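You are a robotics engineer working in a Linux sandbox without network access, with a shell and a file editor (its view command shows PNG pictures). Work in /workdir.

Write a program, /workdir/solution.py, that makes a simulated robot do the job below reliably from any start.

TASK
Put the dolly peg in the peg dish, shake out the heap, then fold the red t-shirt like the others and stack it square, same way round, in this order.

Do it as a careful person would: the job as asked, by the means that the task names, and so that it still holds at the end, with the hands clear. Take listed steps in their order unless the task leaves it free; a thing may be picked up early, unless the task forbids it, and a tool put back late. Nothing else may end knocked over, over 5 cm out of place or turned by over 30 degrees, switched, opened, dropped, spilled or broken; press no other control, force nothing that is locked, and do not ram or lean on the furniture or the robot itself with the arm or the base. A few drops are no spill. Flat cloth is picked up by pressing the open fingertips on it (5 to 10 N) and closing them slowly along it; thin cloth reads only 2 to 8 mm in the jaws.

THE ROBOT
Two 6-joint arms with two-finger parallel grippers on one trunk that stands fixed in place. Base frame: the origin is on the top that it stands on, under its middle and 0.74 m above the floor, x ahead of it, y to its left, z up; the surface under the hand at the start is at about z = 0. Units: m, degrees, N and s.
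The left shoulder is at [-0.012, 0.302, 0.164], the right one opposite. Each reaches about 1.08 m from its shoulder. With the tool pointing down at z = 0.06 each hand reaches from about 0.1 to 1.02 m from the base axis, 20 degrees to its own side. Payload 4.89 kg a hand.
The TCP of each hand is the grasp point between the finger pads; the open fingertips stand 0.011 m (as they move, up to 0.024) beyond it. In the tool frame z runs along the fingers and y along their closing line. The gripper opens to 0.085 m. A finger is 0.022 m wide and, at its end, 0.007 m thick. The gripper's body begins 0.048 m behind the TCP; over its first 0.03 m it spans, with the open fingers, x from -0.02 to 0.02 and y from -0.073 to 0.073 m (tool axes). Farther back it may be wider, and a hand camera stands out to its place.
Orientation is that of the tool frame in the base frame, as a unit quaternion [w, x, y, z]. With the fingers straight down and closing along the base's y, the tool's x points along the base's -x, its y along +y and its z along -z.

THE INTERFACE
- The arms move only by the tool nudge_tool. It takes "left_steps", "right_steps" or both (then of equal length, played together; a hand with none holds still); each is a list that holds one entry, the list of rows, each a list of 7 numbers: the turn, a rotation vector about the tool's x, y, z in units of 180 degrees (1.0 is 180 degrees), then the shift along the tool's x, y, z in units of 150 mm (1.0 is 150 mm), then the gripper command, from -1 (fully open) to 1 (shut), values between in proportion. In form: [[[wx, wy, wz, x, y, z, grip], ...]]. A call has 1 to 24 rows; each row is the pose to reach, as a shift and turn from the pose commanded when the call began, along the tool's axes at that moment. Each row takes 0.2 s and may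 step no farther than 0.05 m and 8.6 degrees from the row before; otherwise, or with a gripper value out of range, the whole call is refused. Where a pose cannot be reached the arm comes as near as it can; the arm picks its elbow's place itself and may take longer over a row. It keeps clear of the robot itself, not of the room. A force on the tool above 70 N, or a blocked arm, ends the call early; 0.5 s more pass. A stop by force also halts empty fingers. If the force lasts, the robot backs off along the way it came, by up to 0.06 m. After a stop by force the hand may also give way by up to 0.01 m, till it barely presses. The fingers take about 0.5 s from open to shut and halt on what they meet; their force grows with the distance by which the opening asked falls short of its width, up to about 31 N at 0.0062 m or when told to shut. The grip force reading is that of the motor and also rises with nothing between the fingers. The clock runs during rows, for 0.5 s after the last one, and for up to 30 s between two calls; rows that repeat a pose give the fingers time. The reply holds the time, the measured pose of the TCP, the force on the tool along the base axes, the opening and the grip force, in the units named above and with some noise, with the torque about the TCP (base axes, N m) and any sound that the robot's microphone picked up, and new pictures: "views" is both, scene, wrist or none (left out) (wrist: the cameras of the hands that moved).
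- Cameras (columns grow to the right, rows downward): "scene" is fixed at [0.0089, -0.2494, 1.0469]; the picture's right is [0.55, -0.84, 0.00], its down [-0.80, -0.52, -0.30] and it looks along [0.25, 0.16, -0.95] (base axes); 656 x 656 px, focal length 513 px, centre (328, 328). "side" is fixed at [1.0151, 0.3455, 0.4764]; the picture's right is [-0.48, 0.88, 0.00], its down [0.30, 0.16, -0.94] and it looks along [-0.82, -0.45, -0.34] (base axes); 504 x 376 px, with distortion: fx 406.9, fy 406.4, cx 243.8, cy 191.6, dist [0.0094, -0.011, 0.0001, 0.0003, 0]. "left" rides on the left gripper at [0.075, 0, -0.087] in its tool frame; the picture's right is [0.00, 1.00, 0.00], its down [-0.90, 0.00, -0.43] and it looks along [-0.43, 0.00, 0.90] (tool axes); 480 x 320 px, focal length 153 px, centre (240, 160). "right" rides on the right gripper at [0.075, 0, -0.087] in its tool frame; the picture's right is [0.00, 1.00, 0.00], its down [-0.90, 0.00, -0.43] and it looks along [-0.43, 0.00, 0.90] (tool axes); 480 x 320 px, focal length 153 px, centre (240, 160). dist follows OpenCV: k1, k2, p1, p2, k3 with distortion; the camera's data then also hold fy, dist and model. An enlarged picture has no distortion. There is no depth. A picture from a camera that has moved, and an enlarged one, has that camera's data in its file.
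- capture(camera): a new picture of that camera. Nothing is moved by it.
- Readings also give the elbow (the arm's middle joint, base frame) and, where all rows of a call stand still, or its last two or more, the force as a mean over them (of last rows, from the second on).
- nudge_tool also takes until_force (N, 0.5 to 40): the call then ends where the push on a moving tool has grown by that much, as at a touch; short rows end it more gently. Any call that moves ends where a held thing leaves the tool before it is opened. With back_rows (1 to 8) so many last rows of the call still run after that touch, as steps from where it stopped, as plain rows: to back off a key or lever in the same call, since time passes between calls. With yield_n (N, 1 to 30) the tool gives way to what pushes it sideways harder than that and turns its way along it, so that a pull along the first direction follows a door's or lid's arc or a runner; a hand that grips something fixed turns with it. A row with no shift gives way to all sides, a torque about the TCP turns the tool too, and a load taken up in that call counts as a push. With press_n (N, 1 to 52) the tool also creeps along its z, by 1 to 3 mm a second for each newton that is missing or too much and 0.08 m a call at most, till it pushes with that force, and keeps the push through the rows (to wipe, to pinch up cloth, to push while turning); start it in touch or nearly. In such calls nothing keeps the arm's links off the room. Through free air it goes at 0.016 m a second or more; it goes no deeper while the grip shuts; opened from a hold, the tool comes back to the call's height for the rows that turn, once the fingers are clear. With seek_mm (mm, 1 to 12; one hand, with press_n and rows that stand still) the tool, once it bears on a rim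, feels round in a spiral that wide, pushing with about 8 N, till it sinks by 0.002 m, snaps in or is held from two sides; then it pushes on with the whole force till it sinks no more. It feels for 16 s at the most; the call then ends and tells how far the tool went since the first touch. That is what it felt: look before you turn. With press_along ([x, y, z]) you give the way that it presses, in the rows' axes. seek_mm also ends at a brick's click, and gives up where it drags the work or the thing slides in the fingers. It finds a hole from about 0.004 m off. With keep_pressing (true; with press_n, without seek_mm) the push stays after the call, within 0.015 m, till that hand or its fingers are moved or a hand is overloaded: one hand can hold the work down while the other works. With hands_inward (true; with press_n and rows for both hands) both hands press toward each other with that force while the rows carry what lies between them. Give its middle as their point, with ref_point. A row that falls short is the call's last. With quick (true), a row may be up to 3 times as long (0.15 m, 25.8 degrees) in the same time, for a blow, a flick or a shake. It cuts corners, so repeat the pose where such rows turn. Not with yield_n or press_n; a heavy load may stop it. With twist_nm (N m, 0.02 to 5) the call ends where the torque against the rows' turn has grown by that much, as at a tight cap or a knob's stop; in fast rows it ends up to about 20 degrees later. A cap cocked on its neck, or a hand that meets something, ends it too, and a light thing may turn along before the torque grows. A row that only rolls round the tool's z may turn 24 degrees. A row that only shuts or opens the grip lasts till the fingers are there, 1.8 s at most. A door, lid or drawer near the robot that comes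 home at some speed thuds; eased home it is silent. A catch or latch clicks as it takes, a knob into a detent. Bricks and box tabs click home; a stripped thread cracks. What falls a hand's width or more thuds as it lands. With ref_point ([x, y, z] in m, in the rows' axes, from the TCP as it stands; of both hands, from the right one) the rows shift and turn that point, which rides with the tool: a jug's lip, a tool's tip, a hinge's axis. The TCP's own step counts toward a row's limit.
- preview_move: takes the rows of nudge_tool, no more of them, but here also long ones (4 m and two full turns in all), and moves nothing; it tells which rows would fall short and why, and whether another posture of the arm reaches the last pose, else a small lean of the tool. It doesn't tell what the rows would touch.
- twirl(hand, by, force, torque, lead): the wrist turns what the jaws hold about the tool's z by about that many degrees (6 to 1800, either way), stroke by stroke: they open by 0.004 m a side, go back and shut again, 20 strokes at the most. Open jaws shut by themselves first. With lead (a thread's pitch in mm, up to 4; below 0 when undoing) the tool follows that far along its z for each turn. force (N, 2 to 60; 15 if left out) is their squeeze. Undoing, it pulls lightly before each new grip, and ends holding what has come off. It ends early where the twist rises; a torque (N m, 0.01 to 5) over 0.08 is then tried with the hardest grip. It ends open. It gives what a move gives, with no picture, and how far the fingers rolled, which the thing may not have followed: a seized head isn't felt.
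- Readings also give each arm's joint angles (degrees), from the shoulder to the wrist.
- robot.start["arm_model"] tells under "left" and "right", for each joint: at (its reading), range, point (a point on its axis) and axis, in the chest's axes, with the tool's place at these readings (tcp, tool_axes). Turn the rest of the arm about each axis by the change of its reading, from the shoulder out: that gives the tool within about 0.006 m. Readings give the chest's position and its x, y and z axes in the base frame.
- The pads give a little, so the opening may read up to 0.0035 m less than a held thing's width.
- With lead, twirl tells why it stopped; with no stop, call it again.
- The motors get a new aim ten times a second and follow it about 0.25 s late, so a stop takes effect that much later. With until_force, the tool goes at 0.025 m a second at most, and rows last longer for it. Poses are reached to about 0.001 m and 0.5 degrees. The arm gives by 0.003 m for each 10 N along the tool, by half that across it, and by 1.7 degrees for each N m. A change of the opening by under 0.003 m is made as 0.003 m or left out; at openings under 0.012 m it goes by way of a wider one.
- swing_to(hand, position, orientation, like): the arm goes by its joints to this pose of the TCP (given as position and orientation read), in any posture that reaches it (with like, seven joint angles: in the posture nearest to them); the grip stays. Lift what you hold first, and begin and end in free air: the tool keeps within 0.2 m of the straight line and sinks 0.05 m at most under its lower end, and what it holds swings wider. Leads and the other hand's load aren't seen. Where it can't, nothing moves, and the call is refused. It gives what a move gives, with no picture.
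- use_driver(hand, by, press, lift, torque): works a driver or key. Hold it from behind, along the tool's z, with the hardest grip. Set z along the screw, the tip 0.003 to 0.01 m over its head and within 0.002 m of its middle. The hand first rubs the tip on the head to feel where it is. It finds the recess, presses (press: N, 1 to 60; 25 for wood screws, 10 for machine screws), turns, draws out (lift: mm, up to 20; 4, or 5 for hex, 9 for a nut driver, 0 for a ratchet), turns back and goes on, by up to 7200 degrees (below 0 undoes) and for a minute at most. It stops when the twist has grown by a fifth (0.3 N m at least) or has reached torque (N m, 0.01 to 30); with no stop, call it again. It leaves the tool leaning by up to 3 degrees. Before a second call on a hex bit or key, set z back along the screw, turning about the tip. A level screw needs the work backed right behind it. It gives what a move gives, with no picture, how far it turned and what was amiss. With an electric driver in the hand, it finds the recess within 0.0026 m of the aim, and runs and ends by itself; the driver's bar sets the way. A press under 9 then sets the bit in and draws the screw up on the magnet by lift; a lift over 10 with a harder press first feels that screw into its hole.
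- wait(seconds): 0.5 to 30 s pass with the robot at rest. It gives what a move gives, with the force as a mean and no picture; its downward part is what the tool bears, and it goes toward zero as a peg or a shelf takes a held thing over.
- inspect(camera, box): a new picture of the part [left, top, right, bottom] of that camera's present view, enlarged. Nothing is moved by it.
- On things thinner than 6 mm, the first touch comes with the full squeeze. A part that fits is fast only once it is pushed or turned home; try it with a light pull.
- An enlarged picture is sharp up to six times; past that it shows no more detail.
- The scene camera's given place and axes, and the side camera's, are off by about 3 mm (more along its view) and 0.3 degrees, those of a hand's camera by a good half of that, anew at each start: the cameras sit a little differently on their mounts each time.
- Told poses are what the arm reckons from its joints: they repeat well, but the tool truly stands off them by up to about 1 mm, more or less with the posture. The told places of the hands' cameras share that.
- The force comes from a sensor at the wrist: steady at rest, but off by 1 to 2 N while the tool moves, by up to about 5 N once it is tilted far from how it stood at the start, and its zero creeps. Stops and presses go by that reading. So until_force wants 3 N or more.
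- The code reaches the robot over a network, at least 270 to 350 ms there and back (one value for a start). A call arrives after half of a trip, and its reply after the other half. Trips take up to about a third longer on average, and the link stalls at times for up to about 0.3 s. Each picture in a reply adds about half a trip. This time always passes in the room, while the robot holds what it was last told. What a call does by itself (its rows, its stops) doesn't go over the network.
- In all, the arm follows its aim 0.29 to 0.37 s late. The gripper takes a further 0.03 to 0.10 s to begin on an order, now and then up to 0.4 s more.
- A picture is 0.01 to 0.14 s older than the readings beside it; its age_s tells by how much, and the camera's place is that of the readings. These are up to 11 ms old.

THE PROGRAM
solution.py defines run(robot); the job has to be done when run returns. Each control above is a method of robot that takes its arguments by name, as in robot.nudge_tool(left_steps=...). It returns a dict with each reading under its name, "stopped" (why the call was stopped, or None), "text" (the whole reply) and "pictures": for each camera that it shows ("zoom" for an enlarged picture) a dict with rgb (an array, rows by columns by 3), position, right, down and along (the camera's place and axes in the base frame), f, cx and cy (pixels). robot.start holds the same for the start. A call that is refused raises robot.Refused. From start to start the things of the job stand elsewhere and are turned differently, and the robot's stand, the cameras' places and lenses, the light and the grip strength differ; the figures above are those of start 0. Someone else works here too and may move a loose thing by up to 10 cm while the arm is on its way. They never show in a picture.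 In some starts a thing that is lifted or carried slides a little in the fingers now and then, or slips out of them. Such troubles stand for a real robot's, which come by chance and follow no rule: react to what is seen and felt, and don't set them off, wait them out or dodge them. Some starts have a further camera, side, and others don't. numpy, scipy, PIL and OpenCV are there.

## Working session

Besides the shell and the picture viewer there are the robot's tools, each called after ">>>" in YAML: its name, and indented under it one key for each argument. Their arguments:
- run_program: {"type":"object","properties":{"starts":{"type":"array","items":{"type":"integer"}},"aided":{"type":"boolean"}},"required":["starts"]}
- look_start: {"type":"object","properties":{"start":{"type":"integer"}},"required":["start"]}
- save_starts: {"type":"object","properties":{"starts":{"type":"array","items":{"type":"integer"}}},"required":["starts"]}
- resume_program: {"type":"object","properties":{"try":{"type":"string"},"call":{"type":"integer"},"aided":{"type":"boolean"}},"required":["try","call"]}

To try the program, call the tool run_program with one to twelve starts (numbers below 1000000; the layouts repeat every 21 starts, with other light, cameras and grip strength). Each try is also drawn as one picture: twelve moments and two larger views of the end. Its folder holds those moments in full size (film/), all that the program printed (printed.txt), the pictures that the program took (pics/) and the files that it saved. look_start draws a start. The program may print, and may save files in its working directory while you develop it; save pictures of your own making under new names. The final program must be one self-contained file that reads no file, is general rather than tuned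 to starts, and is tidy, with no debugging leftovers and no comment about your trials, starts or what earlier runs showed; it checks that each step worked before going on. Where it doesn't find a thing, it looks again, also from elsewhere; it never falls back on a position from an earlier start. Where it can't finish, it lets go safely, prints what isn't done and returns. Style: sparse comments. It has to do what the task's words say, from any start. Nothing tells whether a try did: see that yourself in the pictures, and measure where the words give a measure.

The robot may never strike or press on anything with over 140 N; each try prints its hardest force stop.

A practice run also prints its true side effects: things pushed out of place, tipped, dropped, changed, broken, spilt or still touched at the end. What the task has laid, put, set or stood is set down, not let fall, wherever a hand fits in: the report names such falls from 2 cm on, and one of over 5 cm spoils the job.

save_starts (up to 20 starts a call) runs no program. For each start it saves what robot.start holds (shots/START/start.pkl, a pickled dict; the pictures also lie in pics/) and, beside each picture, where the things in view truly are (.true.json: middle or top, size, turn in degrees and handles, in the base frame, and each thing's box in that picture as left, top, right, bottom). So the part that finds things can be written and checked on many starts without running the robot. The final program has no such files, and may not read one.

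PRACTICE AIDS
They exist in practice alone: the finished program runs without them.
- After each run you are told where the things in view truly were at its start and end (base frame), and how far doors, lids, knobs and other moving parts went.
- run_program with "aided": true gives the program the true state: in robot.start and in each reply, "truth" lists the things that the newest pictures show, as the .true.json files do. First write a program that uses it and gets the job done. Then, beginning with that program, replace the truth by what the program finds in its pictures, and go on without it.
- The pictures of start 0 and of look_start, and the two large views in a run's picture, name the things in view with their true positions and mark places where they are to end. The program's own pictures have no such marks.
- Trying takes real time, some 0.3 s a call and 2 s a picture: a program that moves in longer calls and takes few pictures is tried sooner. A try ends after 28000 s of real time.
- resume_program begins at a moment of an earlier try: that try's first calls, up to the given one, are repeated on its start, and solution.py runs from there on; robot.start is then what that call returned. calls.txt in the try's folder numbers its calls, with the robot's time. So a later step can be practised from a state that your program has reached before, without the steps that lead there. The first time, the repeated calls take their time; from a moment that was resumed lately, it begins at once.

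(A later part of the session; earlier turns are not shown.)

```bash
cd /workdir && ls && wc -l src/*.py && cat build.sh && cat src/a_head.py src/x_dbg.py src/x_dev.py src/b_arms.py
```

```text
build.sh
dev.py
exp.py
grid.py
lay.json
lay2.json
lg.sh
m.py
mock.py
old
pics
runs
sh.py
shots
solution.py
src
start0
t1.py
t10.py
t11.py
t12.py
t13.py
t14.py
t15.py
t16.py
t17.py
t18.py
t19.py
t2.py
t20.py
t21.py
t22.py
t23.py
t24.py
t25.py
t3.py
t4.py
t5.py
t6.py
t7.py
t8.py
t9.py
t_fk.py
tools.py
top.py
v
zs.py
    55 src/a_head.py
   336 src/b_arms.py
   175 src/c_view.py
   148 src/d_shirt.py
    27 src/e1.py
    52 src/e2.py
    34 src/e3.py
    35 src/e4.py
    54 src/e5.py
    42 src/e6.py
    34 src/e7.py
    30 src/e8.py
    42 src/e9.py
   189 src/e_room.py
   226 src/f_cloth.py
   571 src/g_job.py
    75 src/motion0.py
    49 src/util0.py
    76 src/x2.py
    40 src/x_dbg.py
     8 src/x_dev.py
     1 src/x_model.py
    63 src/x_util.py
     1 src/x_var.py
  2363 total
cd /workdir/src; cat a_head.py x_dbg.py x_dev.py b_arms.py c_view.py d_shirt.py e_room.py f_cloth.py g_job.py "$@" > ../solution.py
"""Put the dolly peg in its dish, shake out the red t-shirt, fold it like the others and stack it."""
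import itertools

import cv2
import numpy as np
from scipy import ndimage, optimize, stats
from scipy.spatial.transform import Rotation

HANDS = ("left", "right")
SIDE = {"left": 1, "right": -1}
OTHER = {"left": "right", "right": "left"}
WIDE = 0.085
UP = np.array([0.0, 0.0, 1.0])


class GiveUp(Exception):
    pass


def first(items):
    return items[0]


def norm(v):
    return np.linalg.norm(v, axis=-1)


def unit(v):
    v = np.asarray(v, float)
    return v / np.maximum(norm(v), 1e-9)[..., None]


def heading(v):
    v = np.asarray(v, float)
    return np.degrees(np.arctan2(v[..., 1], v[..., 0]))


def towards(angle):
    return np.stack([np.cos(np.radians(angle)), np.sin(np.radians(angle))], -1)


def across(v):
    v = np.asarray(v, float)
    return np.stack([-v[..., 1], v[..., 0]], -1)


def wrap(angle, period=360):
    return (angle + period / 2) % period - period / 2


def at_height(xy, z):
    xy = np.asarray(xy, float)[..., :2]
    return np.concatenate([xy, np.broadcast_to(z, xy.shape[:-1])[..., None]], -1)


import time as _t, os as _os, pickle as _pk, sys as _sys
_T0 = _t.time(); _LOG = []
VAR = dict(steps=16, cycles=3, peg=False)
SNAP = {}
def snap(job, centre, radius=0.2, c='side'):
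    if VAR.get('mock') or c not in job.robot.start['pictures']: return
    v = View(job.robot.start['pictures'][c]); px = v.pixel(np.array(centre)); r = v.f * radius / norm(np.array(centre) - v.position)
    box = [int(b) for b in (max(px[0] - r * 1.3, 0), max(px[1] - r, 0), min(px[0] + r * 1.3, v.size[0]), min(px[1] + r, v.size[1]))]
    if box[2] > box[0] + 20 and box[3] > box[1] + 20: job.arms.call('inspect', camera=c, box=box)
def stereo(job, centre):
    if VAR.get('mock'): return
    h = job.eyes.hand; p = job.arms.sent[h]
    job.arms.run({h: [changed(p, p[:2] + 0.06 * unit(across(p[:2] - job.arms.arm[h].base[:2])) * SIDE[h])]}, rest=1)
    job.eyes.zoom(h, centre, 0.18, job.surface(centre) + 0.02)
def log(*a):
    line = ' '.join(str(x) for x in a); _LOG.append(line)
    if VAR.get('print'): print(line)
    else: open('log.txt', 'a').write(line + '\n')
def truth(arms):
    return [(x.get('lies_open'), x.get('top_z')) for x in arms.now.get('truth', []) if x['name'] == 'red t-shirt'] or ''
np.set_printoptions(suppress=True, linewidth=200)
def dump(job):
    if VAR.get('mock'): return
    r = job.room; F = lambda f: (f.origin, f.angle)
    _pk.dump(dict(model=job.robot.start['arm_model'], edge=r.edge.astype('f4'), fixed=r.fixed, things={k: (F(v[0]), *v[1:]) for k, v in r.things.items()},
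                  pile_size=job.pile_size), open('state.pkl', 'wb'))
def revive(robot, path, centre, radius=0.3):
    d = _pk.load(open(path, 'rb'))
    class R:
        start = {**robot.start, 'arm_model': d['model']}
        def __getattr__(s, k): return getattr(robot, k)
    job = Job(R())
    r = job.room = Room.__new__(Room)
    r.cells = r.CORNER + r.CELL * lattice(*map(np.arange, r.SHAPE)); r.edge, r.fixed, r.things = d['edge'], d['fixed'], {}
    r.note(**{k: (Frame(*v[0]), *v[1:]) for k, v in d['things'].items()})
    job.pile, job.pile_size = r.things['pile'][0], d['pile_size']
    job.arms.ground, job.hands = r.height, Hands(job.arms, r)
    job.centre, job.radius = np.array(centre, float), radius
    job.plan_sites()
    return job
def dev(robot):
    if VAR.get('mock'): return False
    VAR['start'] = int(_os.getcwd().split('start')[-1].split('_')[0])
    if robot.start['time_s'] > 1:
        exec(open('/workdir/exp.py').read(), globals())
        experiment(robot)
        return True
    return False
# ---------------------------------------------------------------- arms
# A pose is [x, y, z, yaw, lean x, lean y, opening] of the shut fingertips. At yaw 0 the jaws close
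# along the base's y; the lean (degrees) is the way that the fingers point, off the vertical.

TIP = 0.0243
CAMERA = np.array([0.075, 0, -0.088 - TIP])
LEANS = np.vstack([[0, 0]] + [size * towards(np.arange(n) * 360 / n) for size, n in ((11, 6), (23, 12), (37, 14))])


def pose(xy, z, yaw, opening=0.0, lean=(0, 0)):
    xy, lean = np.asarray(xy, float), np.asarray(lean, float)
    return np.stack(np.broadcast_arrays(xy[..., 0], xy[..., 1], z, yaw, lean[..., 0], lean[..., 1], opening), -1)


def changed(old, xy=None, z=None, yaw=None, opening=None, lean=None):
    new = np.array(old, float)
    for where, value in ((slice(0, 2), xy), (2, z), (3, yaw), (slice(4, 6), lean), (6, opening)):
        if value is not None:
            new[..., where] = value
    return new


def tool_turn(poses):
    poses = np.atleast_2d(poses)
    nil = np.zeros(len(poses))
    lean = Rotation.from_rotvec(np.c_[poses[:, 5], -poses[:, 4], nil], degrees=True)
    return lean * Rotation.from_rotvec(np.c_[nil, nil, poses[:, 3]], degrees=True) * Rotation.from_quat([0, 1, 0, 0])


def segment_gaps(a, b, c, d):
    u, v, w = b - a, d - c, a - c
    uu, uv, vv, uw, vw = (np.einsum("...i,...i", p, q) for p, q in ((u, u), (u, v), (v, v), (u, w), (v, w)))
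    s = np.clip((uv * vw - vv * uw) / (uu * vv - uv ** 2 + 1e-12), 0, 1)
    t = np.clip((uv * s + vw) / (vv + 1e-12), 0, 1)
    s = np.clip((uv * t - uw) / (uu + 1e-12), 0, 1)
    return norm(w + s[..., None] * u - t[..., None] * v)


def least_gap(one, other):
    """Between two sets of capsules, each given as (starts, ends, radii)."""
    (a, b, r), (c, d, s) = one, other
    gaps = segment_gaps(a[..., :, None, :], b[..., :, None, :], c[..., None, :, :], d[..., None, :, :])
    return (gaps - r[:, None] - s).min((-1, -2))


def some(capsules, which):
    return capsules[0][..., which, :], capsules[1][..., which, :], capsules[2][which]


def lack(value, least):
    return np.maximum(least - value, 0)


class Arm:
    """Reach and outline (capsules, from the base out to the hand's camera) of one arm."""
    RADII = np.array([0.075, 0.062, 0.052, 0.062, 0.044, 0.042, 0.042, 0.042, 0.022, 0.014, 0.022])
    MAST = (np.array([[0.03, 0, 0.03], [-0.04, 0, 0.1]]), np.array([[-0.04, 0, 0.1], [-0.04, 0, 1]]), np.array([0.04, 0.03]))
    NEAREST, FARTHEST = 0.21, 0.785

    def __init__(self, start, hand):
        model = start["arm_model"][hand]
        point = np.array(model["point"]) + start["chest position"]
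        axis = np.array(model["axis"])
        self.side, self.base = SIDE[hand], point[0]
        flat = point - np.outer((point - self.base) @ axis[1], axis[1])
        wrist = point[5] + axis[5] * ((point[6] - point[5]) @ axis[5])
        self.upper, self.fore = norm(flat[3] - flat[1]), norm(flat[4] - flat[3])
        self.offset, self.link = abs((wrist - self.base) @ axis[1]), norm(wrist - point[5])
        self.tool = norm(np.array(model["tcp"]) + start["chest position"] - wrist) + TIP

    def solve(self, poses):
        poses = np.atleast_2d(poses)
        axes = tool_turn(poses).as_matrix()
        wrist = poses[:, :3] - self.tool * axes[..., 2]
        out = (wrist - self.base)[:, :2]
        swing = heading(out) + self.side * np.degrees(np.arcsin(self.offset / np.maximum(norm(out), self.offset)))
        ahead = at_height(towards(swing), 0)
        inward = self.side * np.cross(ahead, UP)
        link = unit(self.side * np.cross(inward, axes[..., 2]))
        knuckle = wrist - self.link * link - self.offset * inward
        return dict(axes=axes, wrist=wrist, swing=swing, ahead=ahead, inward=inward, link=link, knuckle=knuckle,
                    span=norm(knuckle - self.base), radial=((knuckle - self.base) * ahead).sum(-1))

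    def slack(self, poses):
        """By how much (m) the poses lie inside the arm's easy reach."""
        s = self.solve(poses)
        return np.minimum.reduce([self.FARTHEST - s["span"], s["span"] - self.NEAREST, s["radial"] - 0.13])

    def leaned(self, poses, most=55):
        """The poses, leaned away from the base or toward it as little as reach asks."""
        poses = np.array(np.atleast_2d(poses), float)
        short = np.nonzero(self.slack(poses) < 0)[0]
        if len(short):
            far = self.solve(poses[short])["span"] > self.FARTHEST
            way = unit(poses[short, :2] - self.base[:2]) * np.where(far, 1, -1)[:, None]
            low, high = np.zeros(len(short)), lack((poses[short, 4:6] * way).sum(-1), most)
            for _ in range(8):
                trial = poses[short]
                trial[:, 4:6] += way * (low + high)[:, None] / 2
                good = self.slack(trial) >= 0
                low, high = np.where(good, low, (low + high) / 2), np.where(good, (low + high) / 2, high)
            poses[short, 4:6] += way * high[:, None]
        return poses

    def capsules(self, poses):
        poses = np.atleast_2d(poses)
        s = self.solve(poses)
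        tip, inward, knuckle, wrist = poses[:, :3], s["inward"], s["knuckle"], s["wrist"]
        base = self.base + 0 * tip
        x, y, z = s["axes"].transpose(2, 0, 1)
        span = np.minimum(s["span"], self.upper + self.fore - 1e-4)
        rise = np.arctan2(knuckle[:, 2] - base[:, 2], s["radial"])
        rise += np.arccos(np.clip((span ** 2 + self.upper ** 2 - self.fore ** 2) / (2 * span * self.upper), -1, 1))
        elbow = base + self.upper * (np.cos(rise)[:, None] * s["ahead"] + np.sin(rise)[:, None] * UP)
        jaws, pads = np.maximum(poses[:, 6:] / 2 + 0.01, 0.042) * y, poses[:, 6:] / 2 * y
        ends = [(base - 0.12 * UP, base), (base, base + 0.16 * inward), (base + 0.138 * inward, elbow + 0.138 * inward),
                (elbow + 0.16 * inward, elbow), (elbow, knuckle), (knuckle - 0.02 * inward, knuckle + self.offset * inward),
                (wrist - (self.link + 0.03) * s["link"], wrist), (wrist - 0.03 * z, tip - 0.134 * z),
                (tip - 0.079 * z - jaws, tip - 0.079 * z + jaws), (tip - 0.024 * z - pads, tip - 0.024 * z + pads),
                (tip - 0.144 * z, tip - 0.119 * z + 0.075 * x)]
        return (*np.array(ends).transpose(1, 2, 0, 3), self.RADII)

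    def strain(self, poses, ground):
        """A penalty for poses out of reach, wound up, or near the table, the mast or the arm's own base."""
        poses = np.atleast_2d(poses)
        body = self.capsules(poses)
        a, b, radii = some(body, [5, 6, 7, 8, 10])
        height = np.minimum(*[p[..., 2] - ground(p[..., :2]) for p in (a, b)]) - radii
        mast = least_gap(some(body, slice(2, None)), self.MAST)
        own = least_gap(some(body, slice(7, None)), some(body, slice(0, 3)))
        twist = np.abs(poses[:, 3] - self.solve(poses)["swing"])
        return (4000 * (lack(self.slack(poses), -0.002) + lack(height.min(-1), 0.01)) + 6 * lack(152, twist)
                + 2000 * (lack(mast, 0.03) + lack(own, 0.045)))

    def yaw_near(self, xy, yaw, period=360):
        """The equal of a yaw that winds the wrist least."""
        easy = self.solve(pose(xy, 0.1, 0))["swing"].reshape(np.shape(xy)[:-1])
        return easy + wrap(yaw - easy, period)


class Arms:
    """Plans and plays runs of poses on both arms and keeps track of what was commanded."""
    MARGIN = 0.04

    def __init__(self, robot):
        self.robot, self.now = robot, dict(robot.start)
        self.arm = {h: Arm(robot.start, h) for h in HANDS}
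        self.sent = {h: pose((0, 0), 0, 0, min(self.opening(h), WIDE)) for h in HANDS}
        self.ground = lambda xy: 0 * xy[..., 0]
        for h in HANDS:
            self.reread(h)

    def call(self, name, **arguments):
        reply = getattr(self.robot, name)(**arguments)
        self.now.update(reply)
        return reply

    def turn(self, hand):
        return Rotation.from_quat(np.roll(self.now[hand + "_orientation"], -1))

    def place(self, hand):
        return self.now[hand + "_position"] + self.turn(hand).apply(TIP * UP)

    def opening(self, hand):
        return self.now[hand + "_opening"]

    def reread(self, hand):
        z, place = self.turn(hand).apply(UP), self.place(hand)
        lean = unit(z[:2]) * np.degrees(np.arccos(np.clip(-z[2], -1, 1)))
        upright = Rotation.from_rotvec([-lean[1], lean[0], 0], degrees=True) * self.turn(hand)
        yaw = self.arm[hand].yaw_near(place[:2], heading(upright.apply([-1, 0, 0])))
        self.sent[hand] = pose(place, place[2], yaw, self.sent[hand][6], lean)

    def body(self, hand, poses=None):
        return self.arm[hand].capsules(self.sent[hand] if poses is None else poses)

    def clearance(self, poses):
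        return least_gap(*[self.body(h, poses.get(h)) for h in HANDS])

    def awkward(self, hand, wanted, taken):
        """The cost of taking one pose for another; near the table a lean along the jaws costs most."""
        extra = taken[:, 4:6] - wanted[:, 4:6]
        askew = np.abs((extra * towards(taken[:, 3] + 90)).sum(-1))
        low = wanted[:, 2] < 0.012
        return (0.2 + 0.4 * low) * norm(extra) + 1.2 * low * askew + self.arm[hand].strain(taken, self.ground)

    def leanings(self, hand, wanted):
        """A pose with every spare lean, and their costs."""
        taken = self.arm[hand].leaned(changed([wanted] * len(LEANS), lean=wanted[4:6] + LEANS))
        return taken, self.awkward(hand, wanted[None], taken)

    def choices(self, wanted):
        """The leanings of both hands, and the cost of each pair of them."""
        taken, cost = zip(*[self.leanings(h, wanted[h]) if h in wanted else (self.sent[h][None], np.zeros(1)) for h in HANDS])
        taken = dict(zip(HANDS, taken))
        (a, b, radii), right = (self.body(h, taken[h]) for h in HANDS)
        gap = least_gap((a[:, None], b[:, None], radii), right)
        return taken, cost[0][:, None] + cost[1] + 2000 * lack(gap, self.MARGIN)

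    def plain_cost(self, ways):
        taken = {h: self.arm[h].leaned(w) for h, w in ways.items()}
        strain = sum(self.arm[h].strain(t, self.ground) for h, t in taken.items())
        return taken, strain + 2000 * lack(self.clearance(taken), self.MARGIN)

    def eased(self, ways):
        """The ways, with the leans that keep the arms clear of each other and of the room."""
        ways = self.track(ways, 0.12, 40)
        taken, cost = self.plain_cost(ways)
        if cost.max() < 1:
            return taken
        last, total, trail = {h: self.sent[h][None] for h in HANDS}, np.zeros((1, 1)), []
        for wanted in zip(*ways.values()):
            taken, cost = self.choices(dict(zip(ways, wanted)))
            left, right = (norm(last[h][:, None, 4:6] - taken[h][:, 4:6]) ** 2 / 60 for h in HANDS)
            by_left = total[:, None, :] + left[:, :, None]
            by_both = by_left.min(0)[:, :, None] + right
            trail.append((taken, by_left.argmin(0), by_both.argmin(1)))
            last, total = taken, by_both.min(1) + cost
        i, j = np.unravel_index(total.argmin(), total.shape)
        best = {h: [] for h in HANDS}
        for taken, left, right in trail[::-1]:
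            best["left"].append(taken["left"][i])
            best["right"].append(taken["right"][j])
            i, j = left[i, right[i, j]], right[i, j]
        return {h: np.array(best[h][::-1]) for h in ways}

    def track(self, ways, step=0.048, turn=8.2):
        """Rows (as poses) through the waypoints; all hands pass their n-th waypoints together."""
        last, rows = self.sent, {h: [] for h in ways}
        for goals in zip(*ways.values()):
            goals = dict(zip(ways, goals))
            count = int(np.ceil(max(max(norm(goal[:3] - last[h][:3]) / step, norm(goal[3:6] - last[h][3:6]) / turn, 1)
                                    for h, goal in goals.items())))
            for h, goal in goals.items():
                rows[h] += list(np.linspace(last[h], goal, count + 1)[1:])
            last = goals
        return {h: np.array(r) for h, r in rows.items()}

    def play(self, track, **options):
        """Sends the rows; returns whether all of them ran."""
        track = {h: self.arm[h].leaned(t) for h, t in track.items()}
        limit = (0.149, 25.5) if options.get("quick") else (0.0495, 8.5)
        while True:
            before, over = {h: np.vstack([self.sent[h], t[:-1]]) for h, t in track.items()}, False
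            for h, t in track.items():
                was, will = tool_turn(before[h]), tool_turn(t)
                shift = t[:, :3] - before[h][:, :3] - will.apply(TIP * UP) + was.apply(TIP * UP)
                over = over | (norm(shift) > limit[0]) | (np.degrees((was.inv() * will).magnitude()) > limit[1])
            if not over.any():
                break
            track = {h: np.insert(t, np.nonzero(over)[0], ((t + before[h]) / 2)[over], 0) for h, t in track.items()}
        row = 0
        while row < len(over):
            count = min(24, len(over) - row)
            for h, t in track.items():
                wound = np.nonzero(norm(t[row:row + count, 3:6] - self.sent[h][3:6]) > 150)[0]
                count = min([count, *wound])
            if not self.send({h: t[row:row + count] for h, t in track.items()}, options):
                return False
            row += count
        return True

    def send(self, rows, options):
        steps = {}
        for h, t in rows.items():
            back = tool_turn(self.sent[h])[0].inv()
            turn = back * tool_turn(t)
            shift = back.apply(t[:, :3] - self.sent[h][:3]) - turn.apply(TIP * UP) + TIP * UP
            grip = np.clip(1 - 2 * t[:, 6] / WIDE, -1, 1)
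            steps[h + "_steps"] = [np.c_[turn.as_rotvec() / np.pi, shift / 0.15, grip].tolist()]
        reply = self.call("nudge_tool", **steps, **options)
        done = not reply["stopped"] and all(norm(self.place(h) - t[-1, :3]) < 0.1 if "press_n" in options
                                            else norm(self.place(h) - t[-1, :3]) < 0.025 for h, t in rows.items())
        short = "out of reach" in reply["text"]
        for h, t in rows.items():
            steady = np.ptp(np.vstack([self.sent[h], t])[:, 3:6], axis=0).max() < 0.01
            opening = t[-1, 6] if done or np.ptp(t[:, 6]) == 0 else self.sent[h][6]
            self.sent[h] = changed(t[-1], opening=opening)
            if short or not (done or steady):
                self.reread(h)
            elif not done or "press_n" in options:
                self.sent[h][:3] = self.place(h)
        if short or not done and 'until_force' not in options: log('   STOP', reply['stopped'], [l for l in reply['text'].split('\n') if 'reach' in l or 'clear' in l or 'short' in l], {h: (t[-1].round(2).tolist(), self.sent[h].round(2).tolist()) for h, t in rows.items()}, 'gap %.3f' % self.clearance({})[0])  #DBG
        return done

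    def run(self, ways, step=0.048, rest=0, **options):
        track = self.track(ways, step, 20 if options.get("quick") else 8.2)
        return self.play({h: np.vstack([t] + [t[-1]] * rest) for h, t in track.items()}, **options)

    def go(self, ways, step=0.048, rest=0):
        return self.run(self.eased(ways), step, rest)

    def arc(self, hand, goal):
        """Waypoints that rise and swing round the arm's base to the goal."""
        base, now = self.arm[hand].base[:2], self.sent[hand]
        way = np.linspace(now, goal, 4)
        ends = np.array([now[:2], goal[:2]]) - base
        way[:, :2] = base + np.linspace(*norm(ends), 4)[:, None] * towards(np.linspace(*heading(ends), 4))
        way[:3, 2] = np.maximum(way[:3, 2], 0.15)
        way[1:, 6] = goal[6]
        return way

    def park(self, hand, busy, sight):
        """A pose for an idle hand, clear of the other's poses, of what hangs from them and of lines of sight."""
        arm, other = self.arm[hand], self.arm[OTHER[hand]]
        xy = arm.base[:2] + 0.42 * towards(arm.side * np.array([10, 35, 60, 85, 110]))
        parks = np.vstack([changed(self.sent[hand], z=max(self.sent[hand][2], 0.25)),
                           pose(xy, 0.3, arm.yaw_near(xy, self.sent[hand][3], 60), self.sent[hand][6])])
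        a, b, radii = arm.capsules(parks)
        busy = other.leaned(np.vstack([busy, changed(busy, z=0.1)]))
        gap = least_gap((a[:, None], b[:, None], radii), other.capsules(busy)).min(1)
        hiding = lack(least_gap(some((a, b, radii), slice(1, None)), sight), 0.04) if sight else 0
        return parks[np.argmin(2 * lack(gap, 0.1) + hiding + 0.001 * np.arange(len(parks)))]

    def untangle(self):
        """Draws both hands up and back toward their own sides."""
        goals = {h: changed(p, p[:2] + 0.12 * unit(self.arm[h].base[:2] + (0.3, 0) - p[:2]), max(p[2], 0.2)) for h, p in self.sent.items()}
        self.go({h: [changed(self.sent[h], z=goal[2]), goal] for h, goal in goals.items()})

    def fly(self, goals, busy=(), sight=None, rest=0):
        """Brings free hands to their goals, together or in turn; a hand without a goal makes room."""
        goals = dict(goals)
        for h in set(HANDS) - set(goals):
            goals[h] = self.park(h, np.vstack([goals[OTHER[h]], *busy]), sight)
        for _ in range(4):
            ways = {h: self.arc(h, goals[h]) for h in HANDS}
            orders = [ways] + [{h: np.vstack([ways[h], [goals[h]] * 3]), OTHER[h]: ways[OTHER[h]][[0, 0, 0, 0, 1, 2, 3]]}
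                               for h in HANDS]
            costs = [self.plain_cost(self.track(order, 0.1, 40))[1].max() + 10 * bool(k) for k, order in enumerate(orders)]
            for k in np.argsort(costs):
                ways = self.eased(orders[k])
                if self.clearance(self.track(ways)).min() > min(0.015, self.clearance({})[0] - 0.003):
                    return self.run(ways, 0.1, rest, quick=True)
            log('   UNTANGLE', {h: (self.sent[h].round(2).tolist(), goals[h].round(2).tolist()) for h in HANDS})  #DBG
            self.untangle()
        return False
```

```bash
cd /workdir && cat src/c_view.py src/d_shirt.py
```

```text
# ---------------------------------------------------------------- pictures

class View:
    """A picture with its camera and the parts of the robot that stand in its way."""

    def __init__(self, picture, capsules=()):
        self.rgb = np.ascontiguousarray(picture["rgb"])
        self.position = np.array(picture["position"], float)
        self.axes = np.array([picture["right"], picture["down"], picture["along"]], float)
        self.f, self.centre = picture["f"], np.array([picture["cx"], picture["cy"]]) - 0.5
        self.size = np.array(self.rgb.shape[1::-1])
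        self.r, self.g, self.b = np.moveaxis(np.log(cv2.GaussianBlur(self.rgb.astype(np.float32), (0, 0), 0.8) + 4), -1, 0)
        self.open = np.ones(self.r.shape, np.uint8)
        for a, b, radius in capsules:
            for point in np.linspace(a, b, 30):
                depth = (point - self.position) @ self.axes[2]
                if depth > 0.03:
                    size = self.f * radius * norm(point - self.position) / depth ** 2
                    cv2.circle(self.open, np.int32(self.pixel(point)).tolist(), int(min(size, 400)), 0, -1)

    def pixel(self, points):
        local = (np.asarray(points, float) - self.position) @ self.axes.T
        return self.centre + self.f * local[..., :2] / np.maximum(local[..., 2:], 1e-3)

    def ground(self, pixels, z=0.0):
        rays = at_height((np.asarray(pixels, float) - self.centre) / self.f, 1.0) @ self.axes
        return (self.position + rays * (z - self.position[2]) / np.minimum(rays[..., 2:], -1e-3))[..., :2]

    def sample(self, image, points, z=0.0):
        """The image's values where a grid of points at height z shows."""
        where = np.clip(self.pixel(at_height(points, z)), -9, 9999).astype(np.float32)
        return cv2.remap(np.asarray(image, np.float32), where[..., 0], where[..., 1], cv2.INTER_LINEAR)

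    def tint(self):
        return np.dstack([self.r - self.g, self.b - self.g])

    def red(self):
        r, g, b = np.exp([self.r, self.g, self.b])
        return (r > 1.55 * g) & (r > 1.45 * b) & (g - b < 0.2 * (r - b))

    def outlines(self, mask, z):
        """Outlines of the mask's patches on the plane at z, the largest first."""
        rings = cv2.findContours(mask.astype(np.uint8), cv2.RETR_EXTERNAL, cv2.CHAIN_APPROX_NONE)[0]
        rings = [self.ground(ring[:, 0], z) for ring in rings if len(ring) > 12]
        return sorted((Outline(ring) for ring in rings if norm(ring).max() < 1.6), key=lambda o: -o.area)

    def whole(self, outline, z=0.0):
        """Whether all round the outline is in sight."""
        ring = outline.centre + (outline.ring - outline.centre) * 1.04
        return self.sample(self.open, ring[None], z).mean() > 0.97

    def like(self, colour):
        return cv2.morphologyEx(np.uint8(norm(self.tint() - colour) < 0.24), cv2.MORPH_OPEN, np.ones((5, 5)))

    def shading(self, frame, alongs, asides, z, cloth):
        """On a grid of millimetres in a frame: the brightness, and how deep inside the cloth each point lies."""
        grid = frame.world(lattice(alongs, asides) / 1000)
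        return self.sample(self.r, grid, z), ndimage.distance_transform_edt(ndimage.binary_fill_holes(self.sample(cloth, grid, z) > 0.5))

    def neckline(self, nape, z, cloth):
        """How clearly, and how far to the side, the bowed seam of a front neckline shows behind a frame on the nape."""
        shade, depth = self.shading(nape, np.arange(-110, 45), np.arange(-75, 75), z, cloth)
        shade = ndimage.gaussian_filter(shade, 0.8)
        lines = ndimage.maximum_filter(np.minimum(ndimage.grey_closing(shade, (7, 7)) - shade, 0.1) * (depth > 18), 2)
        aside, found = np.arange(-45, 45), []
        for bend, slope in itertools.product(np.arange(0.008, 0.0181, 0.002), np.arange(-0.3, 0.31, 0.075)):
            rows = np.round(bend * aside ** 2 + slope * aside).astype(int) + 10
            arcs = np.array([lines[row:row + 90, k:k + 60] for k, row in enumerate(rows)]) * (depth[10:100, 45:105] > 35)
            scores = np.sort(arcs.reshape(6, 15, *arcs.shape[1:]).mean(1), 0)[:3].mean(0).max(0)
            found.append((scores.max(), (scores.argmax() - 30 - slope / (2 * bend)) / 1000))
        return max(found)

    def find_box(self, feature, size, z, centre, radius, cell, allowed, rim=None):
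        """Contrast and frame of the rectangle (or rim) that stands out best from all its sides."""
        (length, width), band = size, max(0.007, 2 * cell)

        def best_at(angle, centre, radius):
            axis = np.arange(-radius, radius, cell)
            cells = lattice(axis, axis)
            points = Frame(centre, angle).world(cells)
            values = self.sample(feature, points, z)

            def mean(x, y, long, wide):
                blurred = cv2.blur(values, (round(wide / cell) | 1, round(long / cell) | 1))
                return np.roll(blurred, (-round(x / cell), -round(y / cell)), (0, 1))

            def sides(out, thick):
                return np.array([mean(way * (length / 2 + out), 0, thick, width * 0.8) for way in (1, -1)]
                                + [mean(0, way * (width / 2 + out), length * 0.9, thick) for way in (1, -1)])

            thirds = np.array([mean(k * length / 3, 0, length / 3, width) for k in (-1, 0, 1)])
            inner, outer = sides(-rim / 2, rim) if rim else thirds, sides(band / 2 + cell, band)
            score = (inner.min(0) - outer.max(0) + inner.mean(0) - outer.mean(0)) / 2
            score[(norm(cells) > radius - length / 2 - band) | ~allowed(points)] = -1
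            peak = np.unravel_index(score.argmax(), score.shape)
            return score[peak], angle, *points[peak]

        _, angle, *centre = max(best_at(angle, centre, radius) for angle in range(0, 180, 6))
        score, angle, *centre = max(best_at(angle + more, centre, length * 0.75) for more in range(-4, 5))
        return score, Frame(centre, angle)


class Frame:
    """Plane coordinates: along a heading from an origin, and to the left of it."""

    def __init__(self, origin, angle):
        self.origin, self.angle = np.array(origin, float), float(angle)
        self.axes = np.array([towards(angle), towards(angle + 90)])

    def world(self, local):
        return self.origin + np.asarray(local, float) @ self.axes

    def local(self, points):
        return (np.asarray(points, float) - self.origin) @ self.axes.T

    def beyond(self, points, size):
        """How far points lie outside a rectangle of this size about the origin."""
        return (np.abs(self.local(points)) - np.array(size) / 2).max(-1)


def lattice(xs, ys):
    return np.stack(np.meshgrid(xs, ys, indexing="ij"), -1)


def paint(polygons, corner, cell, shape):
    """Fills polygons on a raster whose first index runs along x."""
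    image = np.zeros(shape, np.uint8)
    for polygon in polygons:
        if len(polygon) > 2:
            cv2.fillPoly(image, [np.int32(np.round((polygon - corner)[:, ::-1] / cell * 16))], 1, shift=4)
    return image


def spaced(polygon, step):
    ring = np.vstack([polygon, polygon[:1]])
    run = np.r_[0, np.cumsum(norm(np.diff(ring, axis=0)))]
    stops = np.linspace(0, run[-1], max(int(run[-1] / step), 8), endpoint=False)
    return np.stack([np.interp(stops, run, ring[:, k]) for k in (0, 1)], -1)


class Outline:
    """A patch on the table, as a ring of points."""

    def __init__(self, ring):
        self.ring = ndimage.gaussian_filter1d(spaced(ring, 0.002), 0.7, axis=0, mode="wrap")
        self.polygon = self.ring.astype(np.float32)
        moments = cv2.moments(self.polygon * 1000)
        self.area = moments["m00"] / 1e6
        self.centre = np.array([moments["m10"], moments["m01"]]) / max(moments["m00"], 1e-9) / 1000

    def depth(self, point):
        """How far inside the point lies."""
        return cv2.pointPolygonTest(self.polygon * 1000, tuple(float(v) * 1000 for v in point), True) / 1000

    def box(self):
        """Middle, heading of the long side, length and width of the least rectangle round it."""
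        middle, sides, angle = cv2.minAreaRect(self.polygon * 1000)
        return np.array(middle) / 1000, angle + 90 * (sides[1] > sides[0]), max(sides) / 1000, min(sides) / 1000

    def nearest(self, point):
        return self.ring[np.argmin(norm(self.ring - point))]

    def farthest(self, way, near=None, within=0.04):
        ring = self.ring
        if near is not None:
            ring = ring[norm(ring - near) < max(within, norm(ring - near).min() + 0.01)]
        return ring[np.argmax(ring @ way)]

    def outward(self, point, radius=0.03):
        """The way out of the patch at a point of its edge."""
        around = lattice(*[np.arange(-radius, radius + 1e-6, 0.002)] * 2)
        inside = paint([self.ring], point - radius, 0.002, around.shape[:2]) * (norm(around) < radius)
        return -unit(around[inside > 0].sum(0))


# ---------------------------------------------------------------- the shirt's shape
# The cut of the tee, from the middle of the hem: [toward the collar, sideways].

CUT = dict(hem=(0, 0.159), armpit=(0.256, 0.157), cuff=(0.253, 0.198), tip=(0.342, 0.235),
           shoulder=(0.394, 0.128), neck=(0.422, 0.062), collar=(0.434, 0.052))
NAPE = np.array([0.418, 0.0])
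PATTERN = np.array([*CUT.values(), NAPE, *[(s, -x) for s, x in list(CUT.values())[::-1]]])
MIDDLE = np.array([0.225, 0.0])


def mark(name, side):
    return np.array(CUT[name]) * (1, side)


def clipped(polygon, normal, offset):
    """The part of the polygon on the near side of a line."""
    height, kept = polygon @ normal - offset, []
    for a, b, here, there in zip(polygon, np.roll(polygon, -1, 0), height, np.roll(height, -1)):
        if here <= 0:
            kept.append(a)
        if here * there < 0:
            kept.append(a + (b - a) * here / (here - there))
    return np.array(kept).reshape(-1, 2)


class Lie:
    """The pattern laid on the table, with the part beyond one crease turned over."""
    ROUNDING = 0.006

    def __init__(self, x, y, angle, crease=0.0, beyond=1.0):
        self.numbers = np.array([x, y, angle, crease, beyond], float)
        self.frame, self.normal, self.offset = Frame((x, y), angle), towards(crease), beyond + towards(crease) @ MIDDLE

    def turned(self, point):
        return np.asarray(point) @ self.normal > self.offset

    def world(self, points):
        over = np.maximum(np.asarray(points) @ self.normal - self.offset, 0)
        return self.frame.world(points - MIDDLE - (over + np.maximum(over - self.ROUNDING, 0))[..., None] * self.normal)

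    def parts(self):
        return [self.world(clipped(PATTERN, way * self.normal, way * self.offset)) for way in (1, -1)]

    def cover(self, point):
        """How far a point of the pattern lies from the other layer; below 0 where they overlap."""
        other = self.parts()[0 if self.turned(point) else 1]
        return -Outline(other).depth(self.world(point)) if len(other) > 2 else 1.0


class Matcher:
    """Finds the lie of the pattern that best explains an outline."""
    COARSE, FINE = (0.014, 48), (0.003, 240)

    def __init__(self):
        self.lies = [Lie(0, 0, 0)]
        for crease in range(0, 360, 8):
            far = ((PATTERN - MIDDLE) @ towards(crease)).max()
            self.lies += [Lie(0, 0, 0, crease, beyond) for beyond in np.arange(0, far - 0.03, 0.014)]
        cells = lattice(*[np.arange(self.FINE[1]) - self.FINE[1] / 2] * 2) * self.FINE[0]
        self.centres = np.array([cells[self.raster(lie.parts(), 0, *self.FINE) > 0].mean(0) for lie in self.lies])
        self.shapes = np.array([self.raster(lie.parts(), centre, *self.COARSE).ravel()
                                for lie, centre in zip(self.lies, self.centres)], np.float32)

    @staticmethod
    def raster(polygons, centre, cell, count):
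        return paint(polygons, centre - np.full(2, cell * count / 2), cell, (count, count))

    def misfit(self, lie, outline, seen):
        return np.count_nonzero(self.raster(lie.parts(), outline.centre, *self.FINE) != seen) / seen.sum()

    def fit(self, outline, flat=False):
        """Lies with their share of unexplained area, the best first."""
        angles = np.arange(0, 360, 5)
        turned = np.array([self.raster([Frame(outline.centre, a).local(outline.ring)], 0, *self.COARSE).ravel()
                           for a in angles], np.float32)
        shapes = self.shapes[:1] if flat else self.shapes
        wrong = shapes.sum(1)[:, None] + turned.sum(1) - 2 * shapes @ turned.T
        seen, guesses = self.raster([outline.ring], outline.centre, *self.FINE), []
        for k, a in zip(*np.unravel_index(np.argsort(wrong, axis=None)[:400], wrong.shape)):
            origin = outline.centre - Frame((0, 0), angles[a]).world(self.centres[k])
            lie = Lie(*origin, angles[a], *self.lies[k].numbers[3:])
            if len(guesses) < 5 and all(self.apart(lie, other) > 0.06 for other in guesses):
                guesses.append(lie)
        steps = np.array([0.008, 0.008, 3, 4, 0.008])[:3 if flat else 5]
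        fits = []
        for lie in guesses:
            guess = lie.numbers[:len(steps)]
            best = optimize.minimize(lambda v: self.misfit(Lie(*(guess + v * steps)), outline, seen), 0 * steps,
                                     method="Nelder-Mead", options=dict(maxfev=160, xatol=0.05, fatol=1e-3, initial_simplex=np.vstack(
                                         [0 * steps, np.eye(len(steps))])))
            fits.append((best.fun, Lie(*(guess + best.x * steps))))
        return sorted(fits, key=first)

    def flat(self, outline):
        """Misfit and frame of the pattern laid flat, set by the body alone, and the body's worst fault (m)."""
        misfit, lie = self.fit(outline, flat=True)[0]
        return misfit, *self.settle(Frame(lie.world(np.zeros(2)), lie.frame.angle), outline)

    @staticmethod
    def settle(shirt, outline, folded=0):
        """Shifts the frame till the body meets the outline; a side that is folded in is left out."""
        ring = spaced(PATTERN, 0.008)
        body = ring[((ring[:, 0] < 0.21) | (np.abs(ring[:, 1]) < 0.115)) & (folded * ring[:, 1] < 0.075)]

        def gaps(numbers):
            return np.array([outline.depth(p) for p in Frame(numbers[:2], numbers[2]).world(body)])
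        best = optimize.least_squares(gaps, [*shirt.origin, shirt.angle], loss="soft_l1", f_scale=0.003,
                                      x_scale=[0.01, 0.01, 2], diff_step=1e-3, max_nfev=20)
        return Frame(best.x[:2], best.x[2]), np.sort(np.abs(best.fun))[-4]

    @staticmethod
    def apart(one, other):
        return min(norm(one.world(PATTERN) - other.world(PATTERN * (1, side))).max() for side in (1, -1))


def extents(frame, outline, stations, axis=0):
    """The outline's upper and lower bounds across one axis of the frame, at stations along it."""
    local = frame.local(outline.ring)
    offs = np.abs(local[:, axis] - np.array(stations)[:, None])
    bands = [local[off < off.min() + 0.004, 1 - axis] for off in offs]
    return np.array([[band.max() for band in bands], [band.min() for band in bands]])


def sleeve_reach(shirt, outline, side):
    return (side * extents(shirt, outline, np.arange(0.29, 0.37, 0.005))).max()


class Package:
    """A folded shirt as a picture shows it; its frame stands on its middle and heads to the collar."""

    def __init__(self, view, outline, angle, z):
        self.outline, frame = outline, Frame(outline.centre, angle)
        along, aside = np.linspace(-0.085, 0.065, 16), np.linspace(-0.07, 0.07, 15)
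        for _ in range(3):
            sides, fold = extents(frame, outline, along), extents(frame, outline, aside, 1)[1]
            slopes = [stats.siegelslopes(side, along)[0] for side in sides] + [-stats.siegelslopes(fold, aside)[0]]
            middle = (frame.local(outline.ring)[:, 0].max() + np.median(fold)) / 2, np.median(sides, 1).mean()
            frame = Frame(frame.world(middle), frame.angle + np.degrees(np.arctan(np.mean(slopes))))
        local = frame.local(outline.ring)
        self.frame, self.size = frame, np.ptp(local, axis=0)
        self.fill = outline.area / self.size.prod()
        self.jut = max(np.abs(local[:, 1]).max() - np.ptp(np.median(sides, 1)) / 2, np.median(fold) - fold.min())
        self.collar, self.collar_aside = view.neckline(Frame(frame.world((self.size[0] / 2 - 0.014, 0)), frame.angle), z, view.red())
        alongs, asides = np.arange(-130, 80), np.arange(-130, 130)
        shade, depth = view.shading(frame, alongs, asides, z, view.red())
        body = (depth > 16) & ((alongs[:, None] < 35) | (np.abs(asides) > 68))
        self.creases = np.percentile(ndimage.gaussian_gradient_magnitude(shade, 2.5)[body], 97) if body.any() else 1.0
```

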